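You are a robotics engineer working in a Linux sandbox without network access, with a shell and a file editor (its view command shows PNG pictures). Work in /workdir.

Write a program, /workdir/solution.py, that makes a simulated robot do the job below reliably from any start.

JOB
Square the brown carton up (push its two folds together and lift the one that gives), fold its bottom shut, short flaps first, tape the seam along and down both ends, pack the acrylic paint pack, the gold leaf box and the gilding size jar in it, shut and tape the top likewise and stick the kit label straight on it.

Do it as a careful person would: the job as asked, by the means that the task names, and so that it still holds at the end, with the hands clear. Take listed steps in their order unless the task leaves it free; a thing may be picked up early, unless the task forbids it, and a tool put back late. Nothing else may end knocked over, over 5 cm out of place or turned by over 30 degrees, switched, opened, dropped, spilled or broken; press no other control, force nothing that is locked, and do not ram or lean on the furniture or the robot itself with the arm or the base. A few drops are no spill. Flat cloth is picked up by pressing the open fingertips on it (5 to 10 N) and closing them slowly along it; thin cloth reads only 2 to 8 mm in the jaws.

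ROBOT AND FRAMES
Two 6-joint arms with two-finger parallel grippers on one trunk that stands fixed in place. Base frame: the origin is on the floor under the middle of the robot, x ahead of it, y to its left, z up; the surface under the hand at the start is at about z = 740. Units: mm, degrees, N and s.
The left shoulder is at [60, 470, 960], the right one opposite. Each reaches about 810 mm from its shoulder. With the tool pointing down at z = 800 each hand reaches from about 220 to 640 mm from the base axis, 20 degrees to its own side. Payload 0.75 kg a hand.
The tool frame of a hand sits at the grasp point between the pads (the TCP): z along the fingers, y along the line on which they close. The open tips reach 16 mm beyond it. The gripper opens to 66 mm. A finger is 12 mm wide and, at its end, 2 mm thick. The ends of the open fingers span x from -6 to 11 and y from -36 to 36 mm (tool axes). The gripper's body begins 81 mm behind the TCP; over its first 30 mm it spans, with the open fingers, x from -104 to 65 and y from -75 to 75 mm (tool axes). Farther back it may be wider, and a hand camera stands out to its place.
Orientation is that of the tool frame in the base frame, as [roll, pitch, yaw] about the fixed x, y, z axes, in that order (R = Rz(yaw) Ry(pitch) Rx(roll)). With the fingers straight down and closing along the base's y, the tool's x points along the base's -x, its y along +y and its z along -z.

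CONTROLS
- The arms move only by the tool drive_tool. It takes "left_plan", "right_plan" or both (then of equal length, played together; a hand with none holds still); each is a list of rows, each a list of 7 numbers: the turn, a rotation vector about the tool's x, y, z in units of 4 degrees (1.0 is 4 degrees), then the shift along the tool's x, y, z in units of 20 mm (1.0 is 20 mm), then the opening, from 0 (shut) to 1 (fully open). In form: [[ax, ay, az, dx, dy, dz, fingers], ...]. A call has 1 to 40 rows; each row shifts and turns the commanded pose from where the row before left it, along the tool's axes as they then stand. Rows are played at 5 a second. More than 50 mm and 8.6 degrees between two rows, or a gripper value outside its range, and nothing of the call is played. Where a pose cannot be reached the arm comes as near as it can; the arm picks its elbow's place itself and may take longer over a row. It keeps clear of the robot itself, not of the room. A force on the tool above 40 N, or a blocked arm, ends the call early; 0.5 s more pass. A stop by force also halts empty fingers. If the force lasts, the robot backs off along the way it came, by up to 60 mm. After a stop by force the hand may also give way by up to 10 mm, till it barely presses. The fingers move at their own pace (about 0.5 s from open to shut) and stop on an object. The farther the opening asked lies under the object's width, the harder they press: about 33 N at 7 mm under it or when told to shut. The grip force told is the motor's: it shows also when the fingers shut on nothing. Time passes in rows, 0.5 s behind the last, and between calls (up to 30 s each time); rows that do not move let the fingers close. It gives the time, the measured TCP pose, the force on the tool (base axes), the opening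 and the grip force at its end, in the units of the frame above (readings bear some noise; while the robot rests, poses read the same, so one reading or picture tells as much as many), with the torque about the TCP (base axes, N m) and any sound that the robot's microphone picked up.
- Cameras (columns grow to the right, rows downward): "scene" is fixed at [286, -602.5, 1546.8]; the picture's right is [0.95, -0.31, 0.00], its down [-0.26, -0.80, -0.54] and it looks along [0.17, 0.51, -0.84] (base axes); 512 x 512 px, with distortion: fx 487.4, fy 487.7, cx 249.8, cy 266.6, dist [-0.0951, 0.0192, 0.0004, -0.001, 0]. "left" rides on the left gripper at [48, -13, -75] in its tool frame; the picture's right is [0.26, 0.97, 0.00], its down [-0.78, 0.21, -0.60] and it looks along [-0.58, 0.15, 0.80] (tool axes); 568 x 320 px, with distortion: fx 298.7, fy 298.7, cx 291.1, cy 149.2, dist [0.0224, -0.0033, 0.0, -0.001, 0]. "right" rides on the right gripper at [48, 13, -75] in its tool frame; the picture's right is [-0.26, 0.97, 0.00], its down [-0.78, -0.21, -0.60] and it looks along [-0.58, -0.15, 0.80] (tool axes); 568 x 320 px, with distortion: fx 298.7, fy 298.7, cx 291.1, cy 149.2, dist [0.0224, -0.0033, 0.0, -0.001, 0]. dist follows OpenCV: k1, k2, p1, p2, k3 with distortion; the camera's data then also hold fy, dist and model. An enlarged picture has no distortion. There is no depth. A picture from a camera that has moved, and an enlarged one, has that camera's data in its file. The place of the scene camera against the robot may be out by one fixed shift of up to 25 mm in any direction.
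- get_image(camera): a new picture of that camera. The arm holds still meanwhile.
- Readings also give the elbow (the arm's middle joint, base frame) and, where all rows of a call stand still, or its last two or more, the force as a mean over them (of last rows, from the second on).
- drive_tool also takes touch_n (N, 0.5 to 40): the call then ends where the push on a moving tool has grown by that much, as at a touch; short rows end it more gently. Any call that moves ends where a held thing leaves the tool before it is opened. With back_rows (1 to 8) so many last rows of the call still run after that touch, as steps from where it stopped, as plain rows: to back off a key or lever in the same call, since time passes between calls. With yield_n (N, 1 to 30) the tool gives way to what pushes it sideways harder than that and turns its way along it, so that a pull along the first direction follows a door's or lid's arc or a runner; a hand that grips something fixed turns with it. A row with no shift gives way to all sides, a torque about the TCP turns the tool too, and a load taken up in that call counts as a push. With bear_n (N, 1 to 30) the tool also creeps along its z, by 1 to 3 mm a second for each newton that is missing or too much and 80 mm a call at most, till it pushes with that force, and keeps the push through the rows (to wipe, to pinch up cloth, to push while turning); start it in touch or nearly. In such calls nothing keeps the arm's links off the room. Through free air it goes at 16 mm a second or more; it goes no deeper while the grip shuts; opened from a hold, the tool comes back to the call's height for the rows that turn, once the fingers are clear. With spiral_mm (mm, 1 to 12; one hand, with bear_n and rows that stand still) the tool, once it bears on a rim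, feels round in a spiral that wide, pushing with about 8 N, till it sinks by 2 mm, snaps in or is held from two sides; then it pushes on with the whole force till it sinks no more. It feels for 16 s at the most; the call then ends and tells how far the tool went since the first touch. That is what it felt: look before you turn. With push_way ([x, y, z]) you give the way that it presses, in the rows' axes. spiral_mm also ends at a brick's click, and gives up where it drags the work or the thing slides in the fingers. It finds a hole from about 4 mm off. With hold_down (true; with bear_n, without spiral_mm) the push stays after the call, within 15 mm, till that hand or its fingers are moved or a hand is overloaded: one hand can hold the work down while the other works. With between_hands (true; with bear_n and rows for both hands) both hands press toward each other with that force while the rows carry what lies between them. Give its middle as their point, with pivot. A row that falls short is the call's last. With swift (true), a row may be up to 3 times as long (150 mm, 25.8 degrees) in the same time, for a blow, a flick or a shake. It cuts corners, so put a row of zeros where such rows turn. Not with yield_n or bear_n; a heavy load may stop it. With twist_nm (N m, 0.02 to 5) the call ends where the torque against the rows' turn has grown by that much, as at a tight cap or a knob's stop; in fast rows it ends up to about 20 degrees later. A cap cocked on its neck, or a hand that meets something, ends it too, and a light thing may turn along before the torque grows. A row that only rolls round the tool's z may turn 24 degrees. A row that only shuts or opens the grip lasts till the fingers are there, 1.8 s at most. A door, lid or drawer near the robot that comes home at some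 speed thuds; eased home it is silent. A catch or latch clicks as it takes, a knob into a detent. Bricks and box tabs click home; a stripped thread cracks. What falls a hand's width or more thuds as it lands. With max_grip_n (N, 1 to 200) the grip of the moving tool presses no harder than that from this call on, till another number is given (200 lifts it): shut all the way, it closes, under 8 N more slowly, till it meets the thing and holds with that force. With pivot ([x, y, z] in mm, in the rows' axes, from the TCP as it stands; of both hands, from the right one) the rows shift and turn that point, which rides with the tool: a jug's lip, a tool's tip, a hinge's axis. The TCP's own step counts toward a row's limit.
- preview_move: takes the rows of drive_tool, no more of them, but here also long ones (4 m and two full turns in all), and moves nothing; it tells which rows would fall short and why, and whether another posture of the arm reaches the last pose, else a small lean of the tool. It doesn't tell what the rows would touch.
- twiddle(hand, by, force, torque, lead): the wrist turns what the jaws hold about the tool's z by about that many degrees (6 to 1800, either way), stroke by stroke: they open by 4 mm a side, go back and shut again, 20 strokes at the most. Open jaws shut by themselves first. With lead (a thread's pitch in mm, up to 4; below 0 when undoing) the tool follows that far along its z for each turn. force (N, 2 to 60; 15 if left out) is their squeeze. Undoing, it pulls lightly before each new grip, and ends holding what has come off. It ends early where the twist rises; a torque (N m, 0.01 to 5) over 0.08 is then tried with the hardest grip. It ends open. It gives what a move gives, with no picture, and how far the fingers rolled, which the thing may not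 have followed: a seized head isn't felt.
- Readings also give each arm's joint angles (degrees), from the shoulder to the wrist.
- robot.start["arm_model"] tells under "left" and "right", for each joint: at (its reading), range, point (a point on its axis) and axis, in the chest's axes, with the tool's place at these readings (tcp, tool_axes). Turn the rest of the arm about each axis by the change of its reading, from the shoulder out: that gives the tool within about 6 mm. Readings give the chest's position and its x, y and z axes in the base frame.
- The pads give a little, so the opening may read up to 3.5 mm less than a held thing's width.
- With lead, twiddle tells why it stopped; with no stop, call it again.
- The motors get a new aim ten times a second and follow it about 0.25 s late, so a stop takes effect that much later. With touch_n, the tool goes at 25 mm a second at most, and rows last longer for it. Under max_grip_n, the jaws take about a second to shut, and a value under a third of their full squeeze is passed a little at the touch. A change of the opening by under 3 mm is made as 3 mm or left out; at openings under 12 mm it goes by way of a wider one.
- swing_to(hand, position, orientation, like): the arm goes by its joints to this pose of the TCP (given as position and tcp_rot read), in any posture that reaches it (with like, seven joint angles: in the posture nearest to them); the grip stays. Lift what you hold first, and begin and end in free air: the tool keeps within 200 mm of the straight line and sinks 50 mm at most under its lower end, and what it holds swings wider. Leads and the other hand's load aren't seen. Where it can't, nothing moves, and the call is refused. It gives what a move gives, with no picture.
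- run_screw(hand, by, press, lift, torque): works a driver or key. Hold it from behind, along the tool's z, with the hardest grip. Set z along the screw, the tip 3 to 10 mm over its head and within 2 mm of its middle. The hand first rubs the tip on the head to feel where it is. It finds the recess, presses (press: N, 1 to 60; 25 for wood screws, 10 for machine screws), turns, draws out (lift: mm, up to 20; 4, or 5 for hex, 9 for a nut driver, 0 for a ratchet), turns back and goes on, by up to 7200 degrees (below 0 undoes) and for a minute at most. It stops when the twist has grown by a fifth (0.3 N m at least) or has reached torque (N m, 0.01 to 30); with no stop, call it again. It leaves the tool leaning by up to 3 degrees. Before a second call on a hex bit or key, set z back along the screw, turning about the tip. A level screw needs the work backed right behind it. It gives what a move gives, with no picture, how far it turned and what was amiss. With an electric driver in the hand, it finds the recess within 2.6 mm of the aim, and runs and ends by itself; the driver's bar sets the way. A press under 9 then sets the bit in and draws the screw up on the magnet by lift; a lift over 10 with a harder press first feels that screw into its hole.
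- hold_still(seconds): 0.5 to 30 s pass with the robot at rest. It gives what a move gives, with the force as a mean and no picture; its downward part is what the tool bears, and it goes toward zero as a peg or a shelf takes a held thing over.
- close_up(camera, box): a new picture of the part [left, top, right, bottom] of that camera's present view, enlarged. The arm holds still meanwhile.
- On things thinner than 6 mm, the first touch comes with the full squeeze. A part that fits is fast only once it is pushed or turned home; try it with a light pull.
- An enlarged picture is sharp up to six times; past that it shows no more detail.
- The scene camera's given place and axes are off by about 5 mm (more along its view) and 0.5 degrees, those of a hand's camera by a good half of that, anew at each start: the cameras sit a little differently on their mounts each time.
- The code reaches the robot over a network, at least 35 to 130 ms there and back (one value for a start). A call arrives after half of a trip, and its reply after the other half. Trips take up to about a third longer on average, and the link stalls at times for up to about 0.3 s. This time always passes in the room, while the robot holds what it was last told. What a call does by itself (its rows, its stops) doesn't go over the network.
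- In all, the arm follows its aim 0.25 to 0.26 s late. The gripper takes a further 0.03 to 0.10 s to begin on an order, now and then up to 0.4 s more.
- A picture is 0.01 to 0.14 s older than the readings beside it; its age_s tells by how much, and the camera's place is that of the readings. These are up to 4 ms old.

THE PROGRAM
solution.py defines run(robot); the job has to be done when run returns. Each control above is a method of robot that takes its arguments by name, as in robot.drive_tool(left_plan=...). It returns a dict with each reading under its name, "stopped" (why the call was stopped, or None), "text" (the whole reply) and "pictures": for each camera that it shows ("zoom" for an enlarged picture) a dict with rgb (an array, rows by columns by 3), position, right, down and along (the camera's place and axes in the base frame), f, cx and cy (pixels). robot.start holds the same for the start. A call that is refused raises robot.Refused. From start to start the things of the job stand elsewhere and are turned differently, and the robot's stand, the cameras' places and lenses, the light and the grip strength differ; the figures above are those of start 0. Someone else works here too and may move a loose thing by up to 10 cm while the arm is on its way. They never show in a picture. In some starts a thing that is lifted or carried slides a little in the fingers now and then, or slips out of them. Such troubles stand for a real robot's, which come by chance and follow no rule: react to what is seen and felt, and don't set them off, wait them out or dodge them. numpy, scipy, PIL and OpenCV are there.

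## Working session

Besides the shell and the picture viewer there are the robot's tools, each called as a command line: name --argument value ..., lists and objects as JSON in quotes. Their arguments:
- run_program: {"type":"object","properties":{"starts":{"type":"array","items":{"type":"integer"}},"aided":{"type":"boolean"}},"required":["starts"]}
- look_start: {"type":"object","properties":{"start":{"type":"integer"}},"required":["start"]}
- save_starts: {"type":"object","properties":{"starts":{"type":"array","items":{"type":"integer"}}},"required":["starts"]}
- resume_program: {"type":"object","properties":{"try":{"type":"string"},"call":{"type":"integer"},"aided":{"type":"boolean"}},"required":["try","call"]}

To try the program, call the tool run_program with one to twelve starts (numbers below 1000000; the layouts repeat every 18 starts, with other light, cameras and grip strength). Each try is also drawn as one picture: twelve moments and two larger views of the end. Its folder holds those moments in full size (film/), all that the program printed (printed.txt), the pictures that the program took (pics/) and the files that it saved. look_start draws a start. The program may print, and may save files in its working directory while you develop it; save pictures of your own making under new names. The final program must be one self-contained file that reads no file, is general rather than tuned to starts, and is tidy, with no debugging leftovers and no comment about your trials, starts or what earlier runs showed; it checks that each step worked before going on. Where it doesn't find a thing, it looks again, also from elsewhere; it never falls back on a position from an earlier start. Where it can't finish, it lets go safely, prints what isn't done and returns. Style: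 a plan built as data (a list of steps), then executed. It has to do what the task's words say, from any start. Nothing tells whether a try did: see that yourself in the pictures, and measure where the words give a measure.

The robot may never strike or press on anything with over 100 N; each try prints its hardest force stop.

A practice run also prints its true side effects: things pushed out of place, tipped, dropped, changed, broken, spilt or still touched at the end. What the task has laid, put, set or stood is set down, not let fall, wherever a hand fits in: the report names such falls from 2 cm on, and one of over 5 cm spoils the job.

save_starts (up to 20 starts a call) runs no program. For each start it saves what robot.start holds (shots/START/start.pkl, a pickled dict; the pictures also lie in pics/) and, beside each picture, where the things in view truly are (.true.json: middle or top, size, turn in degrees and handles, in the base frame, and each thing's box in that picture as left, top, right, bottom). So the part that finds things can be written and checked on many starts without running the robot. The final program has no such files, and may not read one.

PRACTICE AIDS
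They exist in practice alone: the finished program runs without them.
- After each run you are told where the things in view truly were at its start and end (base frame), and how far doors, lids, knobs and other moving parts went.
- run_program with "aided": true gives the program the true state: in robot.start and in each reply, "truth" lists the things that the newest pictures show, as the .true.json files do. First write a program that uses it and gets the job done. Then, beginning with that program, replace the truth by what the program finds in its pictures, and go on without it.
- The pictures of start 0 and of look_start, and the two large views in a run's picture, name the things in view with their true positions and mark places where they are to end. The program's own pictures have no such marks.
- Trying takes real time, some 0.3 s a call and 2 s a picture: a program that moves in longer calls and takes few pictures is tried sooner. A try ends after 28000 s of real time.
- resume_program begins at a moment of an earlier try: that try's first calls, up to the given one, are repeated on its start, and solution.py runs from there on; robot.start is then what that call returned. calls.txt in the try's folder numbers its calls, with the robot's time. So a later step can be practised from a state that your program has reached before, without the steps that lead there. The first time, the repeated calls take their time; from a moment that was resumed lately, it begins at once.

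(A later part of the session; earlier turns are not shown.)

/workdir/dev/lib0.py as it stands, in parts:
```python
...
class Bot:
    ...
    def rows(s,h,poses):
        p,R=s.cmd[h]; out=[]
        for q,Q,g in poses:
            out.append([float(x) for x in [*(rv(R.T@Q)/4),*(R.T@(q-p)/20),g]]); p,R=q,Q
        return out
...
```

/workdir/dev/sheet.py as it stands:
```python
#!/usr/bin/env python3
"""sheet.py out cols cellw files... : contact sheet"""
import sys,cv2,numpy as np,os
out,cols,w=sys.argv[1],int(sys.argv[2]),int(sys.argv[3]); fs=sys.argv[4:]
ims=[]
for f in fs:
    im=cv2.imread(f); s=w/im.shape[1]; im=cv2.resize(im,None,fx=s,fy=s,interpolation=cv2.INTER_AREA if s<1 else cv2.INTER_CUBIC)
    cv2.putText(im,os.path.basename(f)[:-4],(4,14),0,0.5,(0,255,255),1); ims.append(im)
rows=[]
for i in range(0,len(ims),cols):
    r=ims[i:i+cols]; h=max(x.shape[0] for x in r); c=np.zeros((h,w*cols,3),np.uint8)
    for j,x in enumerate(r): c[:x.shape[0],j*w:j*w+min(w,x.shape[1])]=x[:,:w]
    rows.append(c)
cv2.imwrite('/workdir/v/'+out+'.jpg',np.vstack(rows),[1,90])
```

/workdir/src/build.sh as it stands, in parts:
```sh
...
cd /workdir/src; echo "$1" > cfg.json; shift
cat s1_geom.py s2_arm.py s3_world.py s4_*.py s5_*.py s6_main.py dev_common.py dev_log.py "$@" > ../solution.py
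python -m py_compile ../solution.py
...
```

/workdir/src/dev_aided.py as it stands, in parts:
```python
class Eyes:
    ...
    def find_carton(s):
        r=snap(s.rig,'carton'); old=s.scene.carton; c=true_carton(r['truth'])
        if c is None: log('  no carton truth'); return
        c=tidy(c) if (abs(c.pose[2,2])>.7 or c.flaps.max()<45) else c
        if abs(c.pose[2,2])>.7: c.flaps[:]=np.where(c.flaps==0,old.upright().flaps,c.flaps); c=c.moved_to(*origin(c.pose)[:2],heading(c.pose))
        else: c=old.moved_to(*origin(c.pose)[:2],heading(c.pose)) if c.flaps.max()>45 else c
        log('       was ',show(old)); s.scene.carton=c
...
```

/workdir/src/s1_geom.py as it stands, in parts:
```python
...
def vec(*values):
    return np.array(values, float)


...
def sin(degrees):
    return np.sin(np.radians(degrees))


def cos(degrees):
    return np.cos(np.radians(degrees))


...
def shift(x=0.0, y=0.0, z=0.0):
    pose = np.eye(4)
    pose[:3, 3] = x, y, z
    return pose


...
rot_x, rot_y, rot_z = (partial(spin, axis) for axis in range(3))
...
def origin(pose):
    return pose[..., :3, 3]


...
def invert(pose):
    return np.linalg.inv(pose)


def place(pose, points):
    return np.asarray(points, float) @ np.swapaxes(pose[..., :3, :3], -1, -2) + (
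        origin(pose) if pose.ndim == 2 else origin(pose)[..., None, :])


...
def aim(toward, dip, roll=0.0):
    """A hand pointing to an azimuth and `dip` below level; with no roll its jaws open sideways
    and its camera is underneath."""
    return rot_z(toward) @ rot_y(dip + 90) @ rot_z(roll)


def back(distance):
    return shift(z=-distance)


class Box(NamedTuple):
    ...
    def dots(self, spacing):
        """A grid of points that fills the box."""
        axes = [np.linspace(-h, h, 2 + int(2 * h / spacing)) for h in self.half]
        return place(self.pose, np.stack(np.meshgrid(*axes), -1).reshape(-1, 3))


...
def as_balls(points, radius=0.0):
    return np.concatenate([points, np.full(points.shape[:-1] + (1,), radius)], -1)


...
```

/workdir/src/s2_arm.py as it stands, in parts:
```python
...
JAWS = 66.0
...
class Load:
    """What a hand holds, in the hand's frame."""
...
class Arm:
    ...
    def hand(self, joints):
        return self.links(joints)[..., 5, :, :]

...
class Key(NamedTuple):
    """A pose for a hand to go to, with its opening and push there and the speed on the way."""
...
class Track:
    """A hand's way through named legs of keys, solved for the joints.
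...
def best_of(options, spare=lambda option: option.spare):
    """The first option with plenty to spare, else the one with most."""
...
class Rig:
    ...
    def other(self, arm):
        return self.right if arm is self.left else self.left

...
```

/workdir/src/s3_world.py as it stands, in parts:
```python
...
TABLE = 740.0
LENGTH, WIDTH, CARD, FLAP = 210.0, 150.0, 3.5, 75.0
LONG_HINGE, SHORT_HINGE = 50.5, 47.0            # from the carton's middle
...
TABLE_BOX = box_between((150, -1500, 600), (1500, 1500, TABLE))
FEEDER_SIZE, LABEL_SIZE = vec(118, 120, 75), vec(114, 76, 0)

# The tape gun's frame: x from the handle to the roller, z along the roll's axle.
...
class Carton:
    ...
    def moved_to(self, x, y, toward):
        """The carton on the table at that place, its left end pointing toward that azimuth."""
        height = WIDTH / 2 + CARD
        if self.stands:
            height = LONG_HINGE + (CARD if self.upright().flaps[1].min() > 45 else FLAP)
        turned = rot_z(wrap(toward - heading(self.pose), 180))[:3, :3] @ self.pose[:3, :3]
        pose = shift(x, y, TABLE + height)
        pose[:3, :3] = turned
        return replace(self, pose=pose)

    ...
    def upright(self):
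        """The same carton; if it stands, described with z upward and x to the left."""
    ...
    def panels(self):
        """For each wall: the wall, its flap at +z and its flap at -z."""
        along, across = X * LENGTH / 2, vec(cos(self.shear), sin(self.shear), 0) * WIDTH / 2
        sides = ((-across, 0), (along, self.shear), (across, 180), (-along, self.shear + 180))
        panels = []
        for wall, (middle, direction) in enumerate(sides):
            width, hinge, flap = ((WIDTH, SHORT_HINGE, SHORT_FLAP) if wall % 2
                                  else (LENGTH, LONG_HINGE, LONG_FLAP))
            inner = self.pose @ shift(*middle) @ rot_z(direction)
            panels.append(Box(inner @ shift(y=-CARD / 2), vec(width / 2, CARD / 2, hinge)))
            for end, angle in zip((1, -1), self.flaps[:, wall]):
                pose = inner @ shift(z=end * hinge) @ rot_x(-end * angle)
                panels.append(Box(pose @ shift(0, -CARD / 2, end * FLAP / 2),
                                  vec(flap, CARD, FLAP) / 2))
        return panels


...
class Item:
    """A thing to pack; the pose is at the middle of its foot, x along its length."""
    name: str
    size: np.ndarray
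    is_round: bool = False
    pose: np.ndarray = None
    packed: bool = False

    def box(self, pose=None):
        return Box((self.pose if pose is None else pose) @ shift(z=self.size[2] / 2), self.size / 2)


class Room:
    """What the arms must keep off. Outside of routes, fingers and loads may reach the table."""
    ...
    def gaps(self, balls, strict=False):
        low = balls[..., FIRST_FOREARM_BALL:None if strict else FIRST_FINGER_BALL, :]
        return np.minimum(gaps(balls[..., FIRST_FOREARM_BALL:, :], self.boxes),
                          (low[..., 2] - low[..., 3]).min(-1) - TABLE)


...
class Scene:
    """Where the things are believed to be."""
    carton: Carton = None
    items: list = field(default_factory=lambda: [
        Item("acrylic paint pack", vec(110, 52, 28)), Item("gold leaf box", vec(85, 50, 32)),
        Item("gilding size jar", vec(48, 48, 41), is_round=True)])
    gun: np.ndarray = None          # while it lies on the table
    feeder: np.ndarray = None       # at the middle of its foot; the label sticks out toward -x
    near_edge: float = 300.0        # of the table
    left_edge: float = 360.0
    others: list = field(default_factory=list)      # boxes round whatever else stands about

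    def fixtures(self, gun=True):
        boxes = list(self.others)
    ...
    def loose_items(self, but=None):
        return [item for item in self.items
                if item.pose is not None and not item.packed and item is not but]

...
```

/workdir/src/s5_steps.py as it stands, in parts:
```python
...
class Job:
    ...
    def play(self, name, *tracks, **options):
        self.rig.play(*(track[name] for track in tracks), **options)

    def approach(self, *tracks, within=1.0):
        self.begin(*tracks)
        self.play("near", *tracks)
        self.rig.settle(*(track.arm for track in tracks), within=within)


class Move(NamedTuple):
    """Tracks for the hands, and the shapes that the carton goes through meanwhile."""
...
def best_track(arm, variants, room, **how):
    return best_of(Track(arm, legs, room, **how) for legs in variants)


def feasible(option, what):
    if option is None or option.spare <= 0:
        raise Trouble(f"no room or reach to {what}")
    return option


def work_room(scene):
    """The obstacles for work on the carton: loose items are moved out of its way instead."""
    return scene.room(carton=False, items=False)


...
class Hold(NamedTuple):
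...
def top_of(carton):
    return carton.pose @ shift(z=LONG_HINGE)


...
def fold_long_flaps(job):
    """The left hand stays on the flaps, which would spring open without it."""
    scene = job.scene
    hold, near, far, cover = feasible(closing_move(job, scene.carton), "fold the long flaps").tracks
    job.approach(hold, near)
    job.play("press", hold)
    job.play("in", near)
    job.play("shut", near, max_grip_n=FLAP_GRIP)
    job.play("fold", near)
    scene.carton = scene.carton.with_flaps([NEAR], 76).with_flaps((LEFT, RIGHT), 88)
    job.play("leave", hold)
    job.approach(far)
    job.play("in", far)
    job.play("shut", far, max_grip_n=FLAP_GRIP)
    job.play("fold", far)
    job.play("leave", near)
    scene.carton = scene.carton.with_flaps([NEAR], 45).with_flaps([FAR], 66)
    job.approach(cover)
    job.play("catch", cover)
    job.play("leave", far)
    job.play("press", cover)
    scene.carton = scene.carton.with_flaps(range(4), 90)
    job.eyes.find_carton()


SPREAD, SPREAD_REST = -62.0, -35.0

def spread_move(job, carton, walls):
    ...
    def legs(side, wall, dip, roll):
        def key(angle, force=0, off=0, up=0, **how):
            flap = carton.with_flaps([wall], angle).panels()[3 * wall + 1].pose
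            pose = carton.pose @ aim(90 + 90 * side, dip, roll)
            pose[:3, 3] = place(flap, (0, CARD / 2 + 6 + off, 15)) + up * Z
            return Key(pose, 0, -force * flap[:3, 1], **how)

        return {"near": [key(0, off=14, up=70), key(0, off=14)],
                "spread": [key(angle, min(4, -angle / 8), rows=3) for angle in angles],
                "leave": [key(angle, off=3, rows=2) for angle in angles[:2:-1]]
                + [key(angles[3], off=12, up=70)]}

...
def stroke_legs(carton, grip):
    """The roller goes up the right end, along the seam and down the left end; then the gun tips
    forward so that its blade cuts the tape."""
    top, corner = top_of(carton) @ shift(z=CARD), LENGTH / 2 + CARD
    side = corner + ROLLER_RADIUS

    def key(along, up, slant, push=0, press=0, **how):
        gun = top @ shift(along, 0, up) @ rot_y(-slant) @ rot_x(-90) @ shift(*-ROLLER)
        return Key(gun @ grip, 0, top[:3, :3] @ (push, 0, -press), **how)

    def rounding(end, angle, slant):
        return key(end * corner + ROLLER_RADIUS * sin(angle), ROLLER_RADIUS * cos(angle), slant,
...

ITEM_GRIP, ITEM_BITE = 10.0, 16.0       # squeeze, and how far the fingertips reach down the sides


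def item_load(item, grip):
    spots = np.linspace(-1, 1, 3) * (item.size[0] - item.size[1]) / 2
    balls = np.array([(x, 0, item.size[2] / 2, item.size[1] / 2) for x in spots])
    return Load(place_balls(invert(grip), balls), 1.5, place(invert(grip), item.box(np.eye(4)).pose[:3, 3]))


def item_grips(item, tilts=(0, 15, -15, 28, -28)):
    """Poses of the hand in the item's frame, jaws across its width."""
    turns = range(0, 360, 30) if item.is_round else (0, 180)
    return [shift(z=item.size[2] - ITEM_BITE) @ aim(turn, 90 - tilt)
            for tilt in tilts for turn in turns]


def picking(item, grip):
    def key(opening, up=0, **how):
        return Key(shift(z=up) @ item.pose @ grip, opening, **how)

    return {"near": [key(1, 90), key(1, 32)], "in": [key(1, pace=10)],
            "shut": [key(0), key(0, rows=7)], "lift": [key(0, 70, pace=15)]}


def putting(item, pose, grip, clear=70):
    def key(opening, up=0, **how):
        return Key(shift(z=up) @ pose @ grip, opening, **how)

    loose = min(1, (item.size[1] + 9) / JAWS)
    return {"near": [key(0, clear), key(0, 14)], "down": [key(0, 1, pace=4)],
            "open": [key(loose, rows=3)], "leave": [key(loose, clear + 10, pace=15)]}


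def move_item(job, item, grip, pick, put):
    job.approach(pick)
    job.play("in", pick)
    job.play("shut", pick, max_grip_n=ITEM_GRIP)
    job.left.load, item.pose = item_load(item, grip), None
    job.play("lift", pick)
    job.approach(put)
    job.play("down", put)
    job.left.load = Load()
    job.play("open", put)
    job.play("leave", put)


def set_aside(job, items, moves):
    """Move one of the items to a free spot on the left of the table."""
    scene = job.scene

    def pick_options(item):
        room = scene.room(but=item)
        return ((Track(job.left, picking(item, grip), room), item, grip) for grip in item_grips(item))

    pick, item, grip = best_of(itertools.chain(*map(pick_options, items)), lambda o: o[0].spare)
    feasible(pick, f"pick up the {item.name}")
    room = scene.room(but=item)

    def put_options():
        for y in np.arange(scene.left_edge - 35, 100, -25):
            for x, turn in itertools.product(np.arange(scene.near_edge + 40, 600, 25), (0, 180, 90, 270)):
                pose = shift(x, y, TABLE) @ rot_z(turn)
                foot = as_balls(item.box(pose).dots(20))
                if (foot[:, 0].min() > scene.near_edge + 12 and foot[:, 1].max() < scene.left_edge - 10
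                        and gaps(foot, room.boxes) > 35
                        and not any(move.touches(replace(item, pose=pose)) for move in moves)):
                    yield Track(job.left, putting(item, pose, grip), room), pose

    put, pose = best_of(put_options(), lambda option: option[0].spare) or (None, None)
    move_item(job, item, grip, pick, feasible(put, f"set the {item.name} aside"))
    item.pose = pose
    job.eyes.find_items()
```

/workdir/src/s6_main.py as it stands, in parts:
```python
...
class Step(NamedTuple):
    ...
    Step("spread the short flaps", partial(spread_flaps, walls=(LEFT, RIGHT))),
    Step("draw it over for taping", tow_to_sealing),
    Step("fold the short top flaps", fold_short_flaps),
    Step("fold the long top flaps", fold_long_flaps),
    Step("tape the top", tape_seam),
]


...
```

resume_program --try "056_start13" --call 338 --aided true

```text
start 13: the program ran to its end; ended at 949 s after 29 calls; force stops 0; side effects: none; picture: runs/057_start13/film.png
truly, at the start (base frame, mm): brown carton middle [410.0, -125.0, 742.0], turned -90.0 degrees; acrylic paint pack middle [320.0, 199.0, 754.0], turned 149.0 degrees; brown carton inside top [365.0, -125.0, 818.0], turned -90.0 degrees; gold leaf box middle [301.0, 39.0, 756.0], turned 50.0 degrees; gilding size jar middle [423.0, 211.0, 760.0], turned 166.0 degrees; kit label middle [505.0, 90.0, 815.0], turned -90.0 degrees; brown carton left bottom flap middle [325.0, -95.0, 748.0], turned to 0.0 degrees (shut 90.0, open 0.0); brown carton front bottom flap middle [321.0, -125.0, 742.0], turned to 0.0 degrees (shut 90.0, open 0.0); brown carton left wall middle [410.0, -95.0, 748.0], turned to 2.0 degrees (shut 90.0, open 0.0); brown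 carton back bottom flap middle [321.0, -275.0, 751.0], turned to 0.0 degrees (shut 90.0, open 0.0); brown carton back wall middle [410.0, -275.0, 751.0], turned to 178.0 degrees (shut 90.0, open 0.0); brown carton right bottom flap middle [325.0, -305.0, 744.0], turned to -0.0 degrees (shut 90.0, open 0.0); brown carton left top flap middle [495.0, -95.0, 748.0], turned to 0.0 degrees (shut 90.0, open 0.0); label feeder middle [531.0, 90.0, 777.0], turned -90.0 degrees; brown carton front top flap middle [499.0, -125.0, 742.0], turned to 0.0 degrees (shut 90.0, open 0.0); brown carton right wall middle [410.0, -305.0, 744.0], turned to 2.0 degrees (shut 90.0, open 0.0)
truly, at the end (base frame, mm): brown carton middle [445.0, -82.0, 792.0], turned -57.0 degrees; acrylic paint pack middle [475.0, 364.0, 754.0], turned -180.0 degrees; gold leaf box middle [304.0, 362.0, 756.0], turned 89.0 degrees; gilding size jar middle [480.0, 265.0, 761.0], turned 0.0 degrees; kit label middle [363.0, -140.0, 845.0], turned -147.0 degrees; brown carton left top flap middle [346.0, -67.0, 839.0], turned to 89.8 degrees (shut 90.0, open 0.0); brown carton left wall middle [324.0, -36.0, 792.0], turned to 88.2 degrees (shut 90.0, open 0.0); brown carton back top flap middle [350.0, -148.0, 843.0], turned to 90.0 degrees (shut 90.0, open 0.0); brown carton front top flap middle [413.0, -103.0, 843.0], turned to 90.1 degrees (shut 90.0, open 0.0); brown carton back wall middle [318.0, -169.0, 792.0], turned to 91.8 degrees (shut 90.0, open 0.0); brown carton right top flap middle [418.0, -184.0, 839.0], turned to 89.8 degrees (shut 90.0, open 0.0); brown carton back bottom flap middle [350.0, -148.0, 742.0], turned to 90.0 degrees (shut 90.0, open 0.0); brown carton right bottom flap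 middle [418.0, -184.0, 745.0], turned to 89.7 degrees (shut 90.0, open 0.0); brown carton right wall middle [439.0, -216.0, 792.0], turned to 88.2 degrees (shut 90.0, open 0.0); label feeder middle [531.0, 90.0, 777.0], turned -90.0 degrees; red tape gun middle [426.0, -517.0, 769.0], turned 9.0 degrees
truly, parts that move: brown carton left bottom flap turns from 90 (shut) to 0 (open) degrees: 0 at the start, 0 to 0 on the way, 0 at the end; brown carton front bottom flap turns from 90 (shut) to 0 (open) degrees: 0 at the start, 0 to 0 on the way, 0 at the end; brown carton left wall turns from 90 (shut) to 0 (open) degrees: 2 at the start, 2 to 88.2 on the way, 88.2 at the end; brown carton back bottom flap turns from 90 (shut) to 0 (open) degrees: 0 at the start, 0 to 90 on the way, 90 at the end; brown carton back wall turns from 90 (shut) to 0 (open) degrees: 178 at the start, 91.8 to 178 on the way, 91.8 at the end; brown carton right bottom flap turns from 90 (shut) to 0 (open) degrees: -0 at the start, -0 to 89.7 on the way, 89.7 at the end; brown carton left top flap turns from 90 (shut) to 0 (open) degrees: 0 at the start, 0 to 89.9 on the way, 89.8 at the end; brown carton front top flap turns from 90 (shut) to 0 (open) degrees: 0 at the start, 0 to 90.2 on the way, 90.1 at the end
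```

```bash
cd /workdir; cat runs/057_start13/log.txt | grep -v "true " | tail -n +6| cut -c1-130; python dev/sheet.py a 3 500 runs/057_start13/snap*.jpg
```

```text
   341 near     l [ 349 -128  925] e[0.8 1.4 2.6] r0.3 F[ 1 -1  2] w0.0
    near [-15.1  26.2  45. ] -147.0 42 [ 9. 81.]
   345 l1       l [ 347 -131  914] e[-1.  -1.8  1.9] r0.5 F[ 2 -1  3] w0.0
    l1 [-16.7  27.3  38. ] -148.0 41 [ 3. 74.]
   347 l2       l [ 342 -117  890] e[ 1.4 -0.2  1. ] r0.3 F[ 2 -1  3] w0.0
    l2 [-8.1 24.1 24. ] -147.0 29 [-3. 50.]
   349 l3       l [ 338 -110  857] e[ 1.9 -0.7  0.8] r0.4 F[ 1 -2  4] w0.0
    l3 [-4.5 24.2  7. ] -147.0 0 [-3. 17.]
   353 near     r [ 380 -182  875] e[-0.5 -3.2  1.8] r0.6 F[2 0 4] w39.2
   355 press    r [ 381 -179  853] e[0.6 0.1 1.6] r0.5 F[ 0 -1 13] w38.7
    press [-3.1 24.5  6. ] -147.0 0 [-3. 15.]
   357 open     l [ 336 -109  859] e[-0.1  0.1 -3. ] r0.4 F[ 4 -8 -6] w13.0
    open [-2.3 23.9  4. ] -147.0 0 [-3. 11.]
   359 out      l [328 -90 859] e[ 4.2  0.7 -2.2] r0.6 F[  4 -10  -5] w13.0
    out [-0.9 24.2 -3. ] -147.0 0 [-3. -3.]
   361 leave    l [308 -59 896] e[ 4.6  0.1 -0.7] r0.9 F[ 4 -7 -5] w13.0
   362 d0       r [ 366 -155  853] e[0.9 0.1 2. ] r0.5 F[ 2 -2 12] w38.7
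   363 d1       r [ 350 -130  853] e[0.  1.4 2.1] r0.5 F[ 0 -2 15] w38.7
   364 d2       r [ 335 -108  853] e[-0.2  0.3  2.1] r0.5 F[ 2 -2 14] w38.7
   365 leave    r [ 335 -108  907] e[-0.4  0.3 -0.7] r0.3 F[ 1 -1 -5] w39.2
    end [-0.  23.7 -3. ] -147.0 0 [-3. -3.]
end 367
```

View /workdir/v/a.jpg

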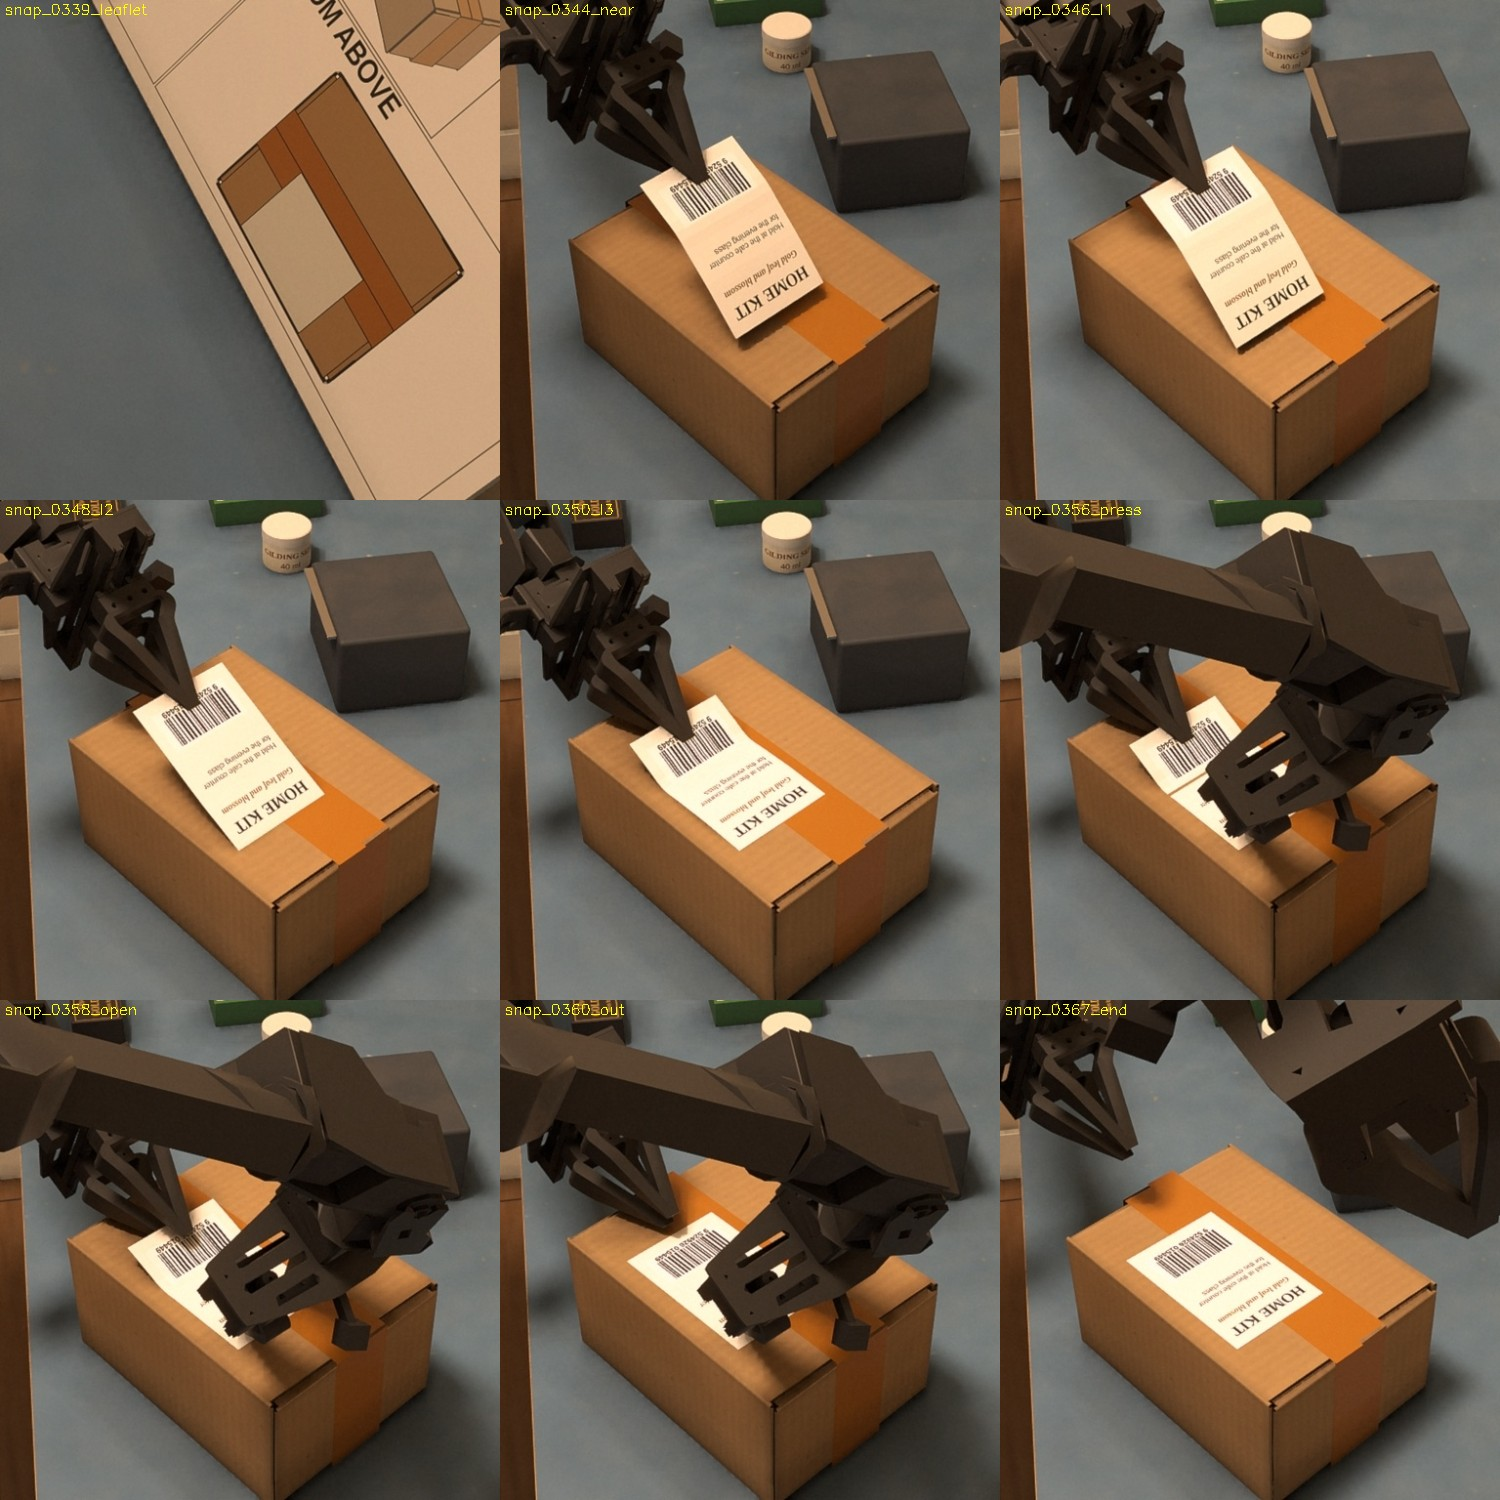

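```bash
cd /workdir/src; export OMP_NUM_THREADS=1 OPENBLAS_NUM_THREADS=1; python - <<'E'
s=open('s3_world.py').read()
s=s.replace("LENGTH, WIDTH, CARD, FLAP = 210.0, 150.0, 3.5, 75.0","LENGTH, WIDTH, CARD, FLAP = 210.0, 150.0, 3.5, 76.0")
s=s.replace("LONG_HINGE + (CARD if self.upright()","LONG_HINGE + (CARD / 2 if self.upright()")
old=s[s.index("            inner = self.pose @ shift(*middle)"):s.index("        return panels")]
new='''            plane = self.pose @ shift(*middle) @ rot_z(direction) @ shift(y=-CARD / 2)
            panels.append(Box(plane, vec(width / 2, CARD / 2, hinge)))
            for end, angle in zip((1, -1), self.flaps[:, wall]):
                pose = plane @ shift(z=end * hinge) @ rot_x(-end * angle) @ shift(z=end * FLAP / 2)
                panels.append(Box(pose, vec(flap, CARD, FLAP) / 2))
'''
s=s.replace(old,new)
s=s.replace('''    packed: bool = False
''','''    slot: np.ndarray = None         # its pose in the carton, once it is packed
''').replace("if item.pose is not None and not item.packed and item is not but]","if item.pose is not None and item is not but]")
s=s.replace('''    size: np.ndarray
    is_round''','''    size: np.ndarray
    spot: tuple                     # where it goes in the carton, but for the signs
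    is_round''')
s=s.replace('''        Item("acrylic paint pack", vec(110, 52, 28)), Item("gold leaf box", vec(85, 50, 32)),
        Item("gilding size jar", vec(48, 48, 41), is_round=True)])''','''        Item("acrylic paint pack", vec(110, 52, 28), (38, 0)),
        Item("gold leaf box", vec(85, 50, 32), (38, 22)),
        Item("gilding size jar", vec(48, 48, 41), (38, 46), is_round=True)])''')
open('s3_world.py','w').write(s)

s=open('s5_steps.py').read()
s=s.replace("top, corner = top_of(carton) @ shift(z=CARD), LENGTH","top, corner = top_of(carton) @ shift(z=CARD / 2), LENGTH")
s=s.replace("SPREAD, SPREAD_REST = -62.0, -35.0","SPREAD, SPREAD_REST = -70.0, -32.0").replace("key(angle, min(4, -angle / 8), rows=3)","key(angle, min(7, -angle / 7), rows=3)")
old=s[s.index('def item_load'):s.index('def move_item')]
new='''def item_load(item, grip):
    points = item.box(np.eye(4)).dots(28)
    if item.is_round:
        points = np.vstack([place(rot_z(a), points * (.71, .71, 1)) for a in (0, 30, 60)])
    held = invert(grip)
    return Load(as_balls(place(held, points)), 1.0, place(held, points.mean(0)))


def item_grips(item, turns):
    """Poses of the hand in the item's frame, jaws across its width."""
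    room_along = (item.size[0] - item.size[1]) / 3
    return [shift(along, 0, item.size[2] - ITEM_BITE) @ aim(turn, 90 - tilt)
            for tilt in (0, 14, -14, 26, -26) for turn in turns
            for along in sorted({0, room_along, -room_along}, key=abs)]


def pick_track(job, item, grip):
    """The best way to the item; a round one may be taken from any side."""
    def legs(turn):
        def key(opening, up=0, **how):
            return Key(shift(z=up) @ item.pose @ rot_z(turn) @ grip, opening, **how)

        return {"near": [key(1, 90), key(1, 32)], "in": [key(1, pace=10)],
                "shut": [key(0), key(0, rows=7)], "lift": [key(0, 70, pace=15)]}

    turns = range(0, 360, 30) if item.is_round else (0, 180)
    return best_track(job.left, map(legs, turns), job.scene.room(but=item))


def put_track(job, item, pose, grip, room, clear=70):
    def key(opening, up=0, **how):
        return Key(shift(z=up) @ pose @ grip, opening, **how)

    held, loose = item.size[1] / JAWS, min(1, (item.size[1] + 9) / JAWS)
    legs = {"near": [key(held, clear), key(held, 14)], "down": [key(held, 1, pace=4)],
            "open": [key(loose, rows=3)], "leave": [key(loose, clear + 10, pace=15)]}
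    track = Track(job.left, legs, room, load=item_load(item, grip))
    if track.rows is not None:
        track.rows[:track.spans["down"][-1].stop, 6] = 0
    return track


'''
s=s.replace(old,new)
s=s.replace('''    job.left.load, item.pose = item_load(item, grip), None''','''    job.left.load, item.pose = put.load, None''').replace("def move_item(job, item, grip, pick, put):","def move_item(job, item, pick, put):")
old=s[s.index('    def pick_options(item):'):s.index('    feasible(pick, f"pick up')]
new='''    pick, item, grip = best_of(((pick_track(job, item, grip), item, grip) for item in items
                                for grip in item_grips(item, [0])), lambda option: option[0].spare)
'''
s=s.replace("    scene = job.scene\n\n"+old,"    scene = job.scene\n"+new)
s=s.replace("yield Track(job.left, putting(item, pose, grip), room), pose","yield put_track(job, item, pose, grip, room), pose").replace("move_item(job, item, grip, pick, feasible","move_item(job, item, pick, feasible")
s=s.rstrip()+'''


def pack_item(job, index):
    scene = job.scene
    item, carton = scene.items[index], scene.carton
    packed = [other.box(carton.pose @ other.slot) for other in scene.items if other.slot is not None]
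    above_floor = [panel for i, panel in enumerate(carton.panels()) if i % 3 < 2]
    room = Room(scene.room(carton=False, but=item).boxes + above_floor + packed)
    along, across = item.spot
    slots = [shift(s, l, CARD / 2 - SHORT_HINGE) @ rot_z(90)
             for s in (along, -along) for l in {across, -across}]

    def option(slot, grip):
        put = put_track(job, item, carton.pose @ slot, grip, room, clear=150)
        return Move((pick_track(job, item, grip), put) if put.spare > 0 else (put,)), slot

    move, slot = best_of(
        (option(slot, grip) for grip in item_grips(item, (0, 180)) for slot in slots
         if gaps(as_balls(item.box(carton.pose @ slot).dots(20)), packed) > 0),
        lambda option: option[0].spare)
    move_item(job, item, *feasible(move, f"pack the {item.name}").tracks)
    item.slot = slot
    job.eyes.find_carton()


# ---------------------------------------------------------------------------- the label

LABEL_BITE, LABEL_ACROSS = 14.0, 31.0


def peeling_legs(feeder, roll):
    def key(ahead, up, grip=0, dip=22, **how):
        return Key(feeder @ shift(LABEL_EDGE + LABEL_BITE + ahead, 0, FEEDER_SIZE[2] + up)
                   @ aim(0, dip, roll), grip, **how)

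    return {"near": [key(-60, 60, .45), key(-35, 8, .45)], "in": [key(0, 3, .45, pace=8)],
            "shut": [key(0, 5), key(0, 5, rows=5)],
            "peel": [key(6, 16, dip=34, pace=4), key(18, 40, dip=45, pace=4),
                     key(36, 78, dip=45, pace=4), key(36, 130, dip=45, pace=8)]}


def laying_legs(spot, roll):
    """The label's far end touches first; the hand then comes down in an arc about that end."""
    free = LABEL_SIZE[0] - LABEL_BITE - 2

    def key(angle, grip=0, out=0, up=0, **how):
        tip = shift(LABEL_SIZE[0] / 2 - free * cos(angle) - out, 0, free * sin(angle) + up)
        return Key(spot @ tip @ aim(0, 28, roll), grip, **how)

    return {"near": [key(41, up=50), key(41, up=18)],
            "lay": [key(41, pace=3)] + [key(angle, rows=2) for angle in range(35, 4, -5)],
            "leave": [key(5, .2, up=6, rows=4), key(5, .2, 22, 6, pace=3), key(5, .2, 60, 40)]}


def dabbing_legs(spot, dip):
    def dab(along):
        def key(up, press=0, **how):
            return Key(spot @ shift(along, 0, up) @ aim(180, dip), .6, -press * Z, **how)

        return [key(25), key(5, pace=8), key(5, 12, rows=4), key(5, rows=2), key(25), key(60)]

    first = dab(42)
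    return {"near": [first[5], first[0]], "press": first[1:3],
            "dab": first[3:5] + [key for along in (14, -14, -42) for key in dab(along)[:5]]
            + dab(-42)[5:]}


def label_move(job, spot):
    room = work_room(job.scene)
    sheet = Load(as_balls(np.array([(x, 0, z) for x in (-38, 38) for z in (0, 50, 100)], float), 10))

    def option(roll):
        return Move((Track(job.left, peeling_legs(job.scene.feeder, roll),
                           Room(job.scene.others + job.scene.carton.panels())),
                     Track(job.left, laying_legs(spot, roll), room, load=sheet),
                     best_track(job.right, (dabbing_legs(spot, dip) for dip in (58, 50, 68)), room)))

    return best_of(map(option, (90, -90)))


def stick_label(job):
    spot = top_of(job.scene.carton) @ shift(0, LABEL_ACROSS, CARD / 2) @ rot_z(180)
    peel, lay, dab = feasible(label_move(job, spot), "stick the label on").tracks
    job.approach(peel)
    job.play("in", peel)
    job.play("shut", peel, max_grip_n=200)
    job.play("peel", peel)
    job.left.load = lay.load
    job.approach(lay)
    job.play("lay", lay)
    job.left.load = Load()
    job.approach(dab)
    job.play("press", dab)
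    job.play("leave", lay)
    job.play("dab", dab)
    job.eyes.find_carton()
'''
open('s5_steps.py','w').write(s)
s=open('s3_world.py').read()
s=s.replace("FEEDER_SIZE, LABEL_SIZE = vec(118, 120, 75), vec(114, 76, 0)","FEEDER_SIZE, LABEL_SIZE = vec(118, 120, 75), vec(114, 76, 0)\nLABEL_EDGE = -83.0      # of its free end, in the feeder's frame")
open('s3_world.py','w').write(s)
s=open('s6_main.py').read()
s=s.replace('''    Step("draw it over''','''    Step("pack the acrylic paint pack", partial(pack_item, index=0)),
    Step("pack the gold leaf box", partial(pack_item, index=1)),
    Step("pack the gilding size jar", partial(pack_item, index=2)),
    Step("draw it over''').replace('''    Step("tape the top", tape_seam),
''','''    Step("tape the top", tape_seam),
    Step("stick the label on", stick_label),
''')
open('s6_main.py','w').write(s)
E
python dry.py 13 -v | cut -c1-30,31-38,115-300 | tail -n 10
```

```text
square the carton up           0.1s ly [0. 0.] ['square the carton: 11']
stand it bottom up             4.1s up ['turn the carton: 11']
fold the short bottom flaps    0.1s up 0.] ['fold the short flaps: 11']
fold the long bottom flaps     0.2s up 0.] ['fold the long flaps: 12']
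tape the bottom                0.9s up 0.] ['tape the seam: 12', 'hold the carton: 12', 'lift the hand: 12']
lay it on its side             2.0s ly] ['turn the carton: 10', 'pick up the acrylic paint pack: 12', 'set the acrylic paint pack aside: 12', 'pick up the gold leaf box: 12', 'set the gold leaf box aside: 12', 'pick up the g
stand it top up                0.8s up ['turn the carton: 10']
spread the long flaps          0.2s up90. 90.] ['spread the flaps: 12']
spread the short flaps         0.0s up90. 90.] ['spread the flaps: 12']
13 FAIL pack the acrylic paint pack no -7 l:box[345 137 871]ball14@open']
```

```bash
cd /workdir/src; export OMP_NUM_THREADS=1 OPENBLAS_NUM_THREADS=1; python - <<'E'
s=open('s5_steps.py').read()
s=s.replace("ITEM_GRIP, ITEM_BITE = 10.0, 16.0","ITEM_GRIP, ITEM_BITE = 10.0, 14.0")
old=s[s.index('    def option(slot, grip):'):s.index('    move_item(job, item, *feasible(move, f"pack')]
new='''    def option(lean, grip, slot):
        edge = math.copysign(item.size[1] / 2, slot[0, 3])
        leaning = slot @ shift(y=edge) @ rot_x(-math.copysign(lean, edge)) @ shift(y=-edge)
        put = put_track(job, item, carton.pose @ leaning, grip, room, clear=150)
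        return Move((pick_track(job, item, grip), put) if put.spare > 0 else (put,)), slot

    slots = [slot for slot in slots
             if gaps(as_balls(item.box(carton.pose @ slot).dots(20)), packed) > 0]
    choices = itertools.product((9, 14), item_grips(item, (0, 180)), slots)
    move, slot = best_of(itertools.starmap(option, choices), lambda option: option[0].spare)
'''
s=s.replace(old,new)
s=s.replace("    item.slot = slot\n","    item.slot = slot\n    LOG.append(str((origin(slot),place(invert(carton.pose),origin(move.tracks[1].arm.hand(move.tracks[1]['down'].stretches[0][-1,:6])@back(100))))))#DEV\n")
open('s5_steps.py','w').write(s)
E
python dry.py 13 -v | cut -c1-30,31-38,120-300 | tail -n 9
```

```text
fold the short bottom flaps    0.1s up['fold the short flaps: 11']
fold the long bottom flaps     0.2s up['fold the long flaps: 12']
tape the bottom                0.9s up['tape the seam: 12', 'hold the carton: 12', 'lift the hand: 12']
lay it on its side             2.1s lyurn the carton: 10', 'pick up the acrylic paint pack: 12', 'set the acrylic paint pack aside: 12', 'pick up the gold leaf box: 12', 'set the gold leaf box aside: 12', 'pick up the g
stand it top up                0.7s uprn the carton: 10']
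spread the long flaps          0.2s up0.] ['spread the flaps: 12']
spread the short flaps         0.0s up0.] ['spread the flaps: 12']
pack the acrylic paint pack    0.6s up0.] ['pack the acrylic paint pack: 3 l:box[422  10 792]ball22@open', '(array([ 38. ,   0. , -45.2]), array([20.3, -4.9, 69.5]))']
13 FAIL pack the gold leaf box the lef']
```

```bash
cd /workdir; ls; ls src dev runs | head -120; wc -l src/*; cat build.sh src/build.sh 2>/dev/null
```

```text
__pycache__
dev
pics
runs
shots
solution.py
src
start0
v
dev:
007_start13.pkl
007_start8.pkl
col0.py
dry.py
e1.py
e10.py
e11.py
e12.py
e13.py
e14.py
e15.py
e16.py
e17.py
e18.py
e2.py
e3.py
e4.py
e5.py
e6.py
e7.py
e8.py
e9.py
grid.py
gun0.py
gun1.py
kin.py
lay.py
lib0.py
lib1.py
mk.sh
p.sh
s040.pkl
s042.pkl
s043.pkl
s044.pkl
s046.pkl
sheet.py
steps0.py
steps1.py
steps2.py
t.py
t2.py
t3.py
t4.py
t5.py
tape0.py
vis0.py

runs:
002_start1
003_start0
004_start3
005_start3
006_start8
007_start13
007_start8
008_start8
009_start8
010_start13
011_start13
012_start13
013_start13
014_start13
015_start13
016_start13
017_start13
018_start13
019_start13
020_start13
021_start13
022_start13
023_start13
024_start13
025_start13
026_start13
027_start13
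028_start13
029_start13
030_start13
031_start13
032_start13
033_start13
034_start13
035_start13
036_start13
037_start13
038_start13
039_start13
040_start13
041_start13
042_start13
043_start13
044_start13
045_start13
046_start13
047_start13
048_start13
049_start13
050_start13
051_start13
052_start13
053_start13
054_start13
055_start13
056_start13
057_start13

src:
build.sh
cfg.json
dev_aided.py
dev_common.py
dev_log.py
dry.py
s1_geom.py
s2_arm.py
s3_world.py
s4_stub.py
s5_steps.py
   10 src/build.sh
    1 src/cfg.json
   19 src/dev_aided.py
   50 src/dev_common.py
   75 src/dev_log.py
   49 src/dry.py
  167 src/s1_geom.py
  431 src/s2_arm.py
  161 src/s3_world.py
    2 src/s4_stub.py
  844 src/s5_steps.py
   34 src/s6_main.py
 1843 total
#!/bin/bash
# build.sh 'json cfg' extra files...
cd /workdir/src; echo "$1" > cfg.json; shift
cat s1_geom.py s2_arm.py s3_world.py s4_*.py s5_*.py s6_main.py dev_common.py dev_log.py "$@" > ../solution.py
python -m py_compile ../solution.py
python - <<'P'
import json,pickle
c=json.load(open('cfg.json'))
if c.get('from'): print('resume',c['from'],pickle.load(open(f"/workdir/runs/{c['from']}/ck{c['first']:02d}.pkl",'rb'))['n'])
P
```

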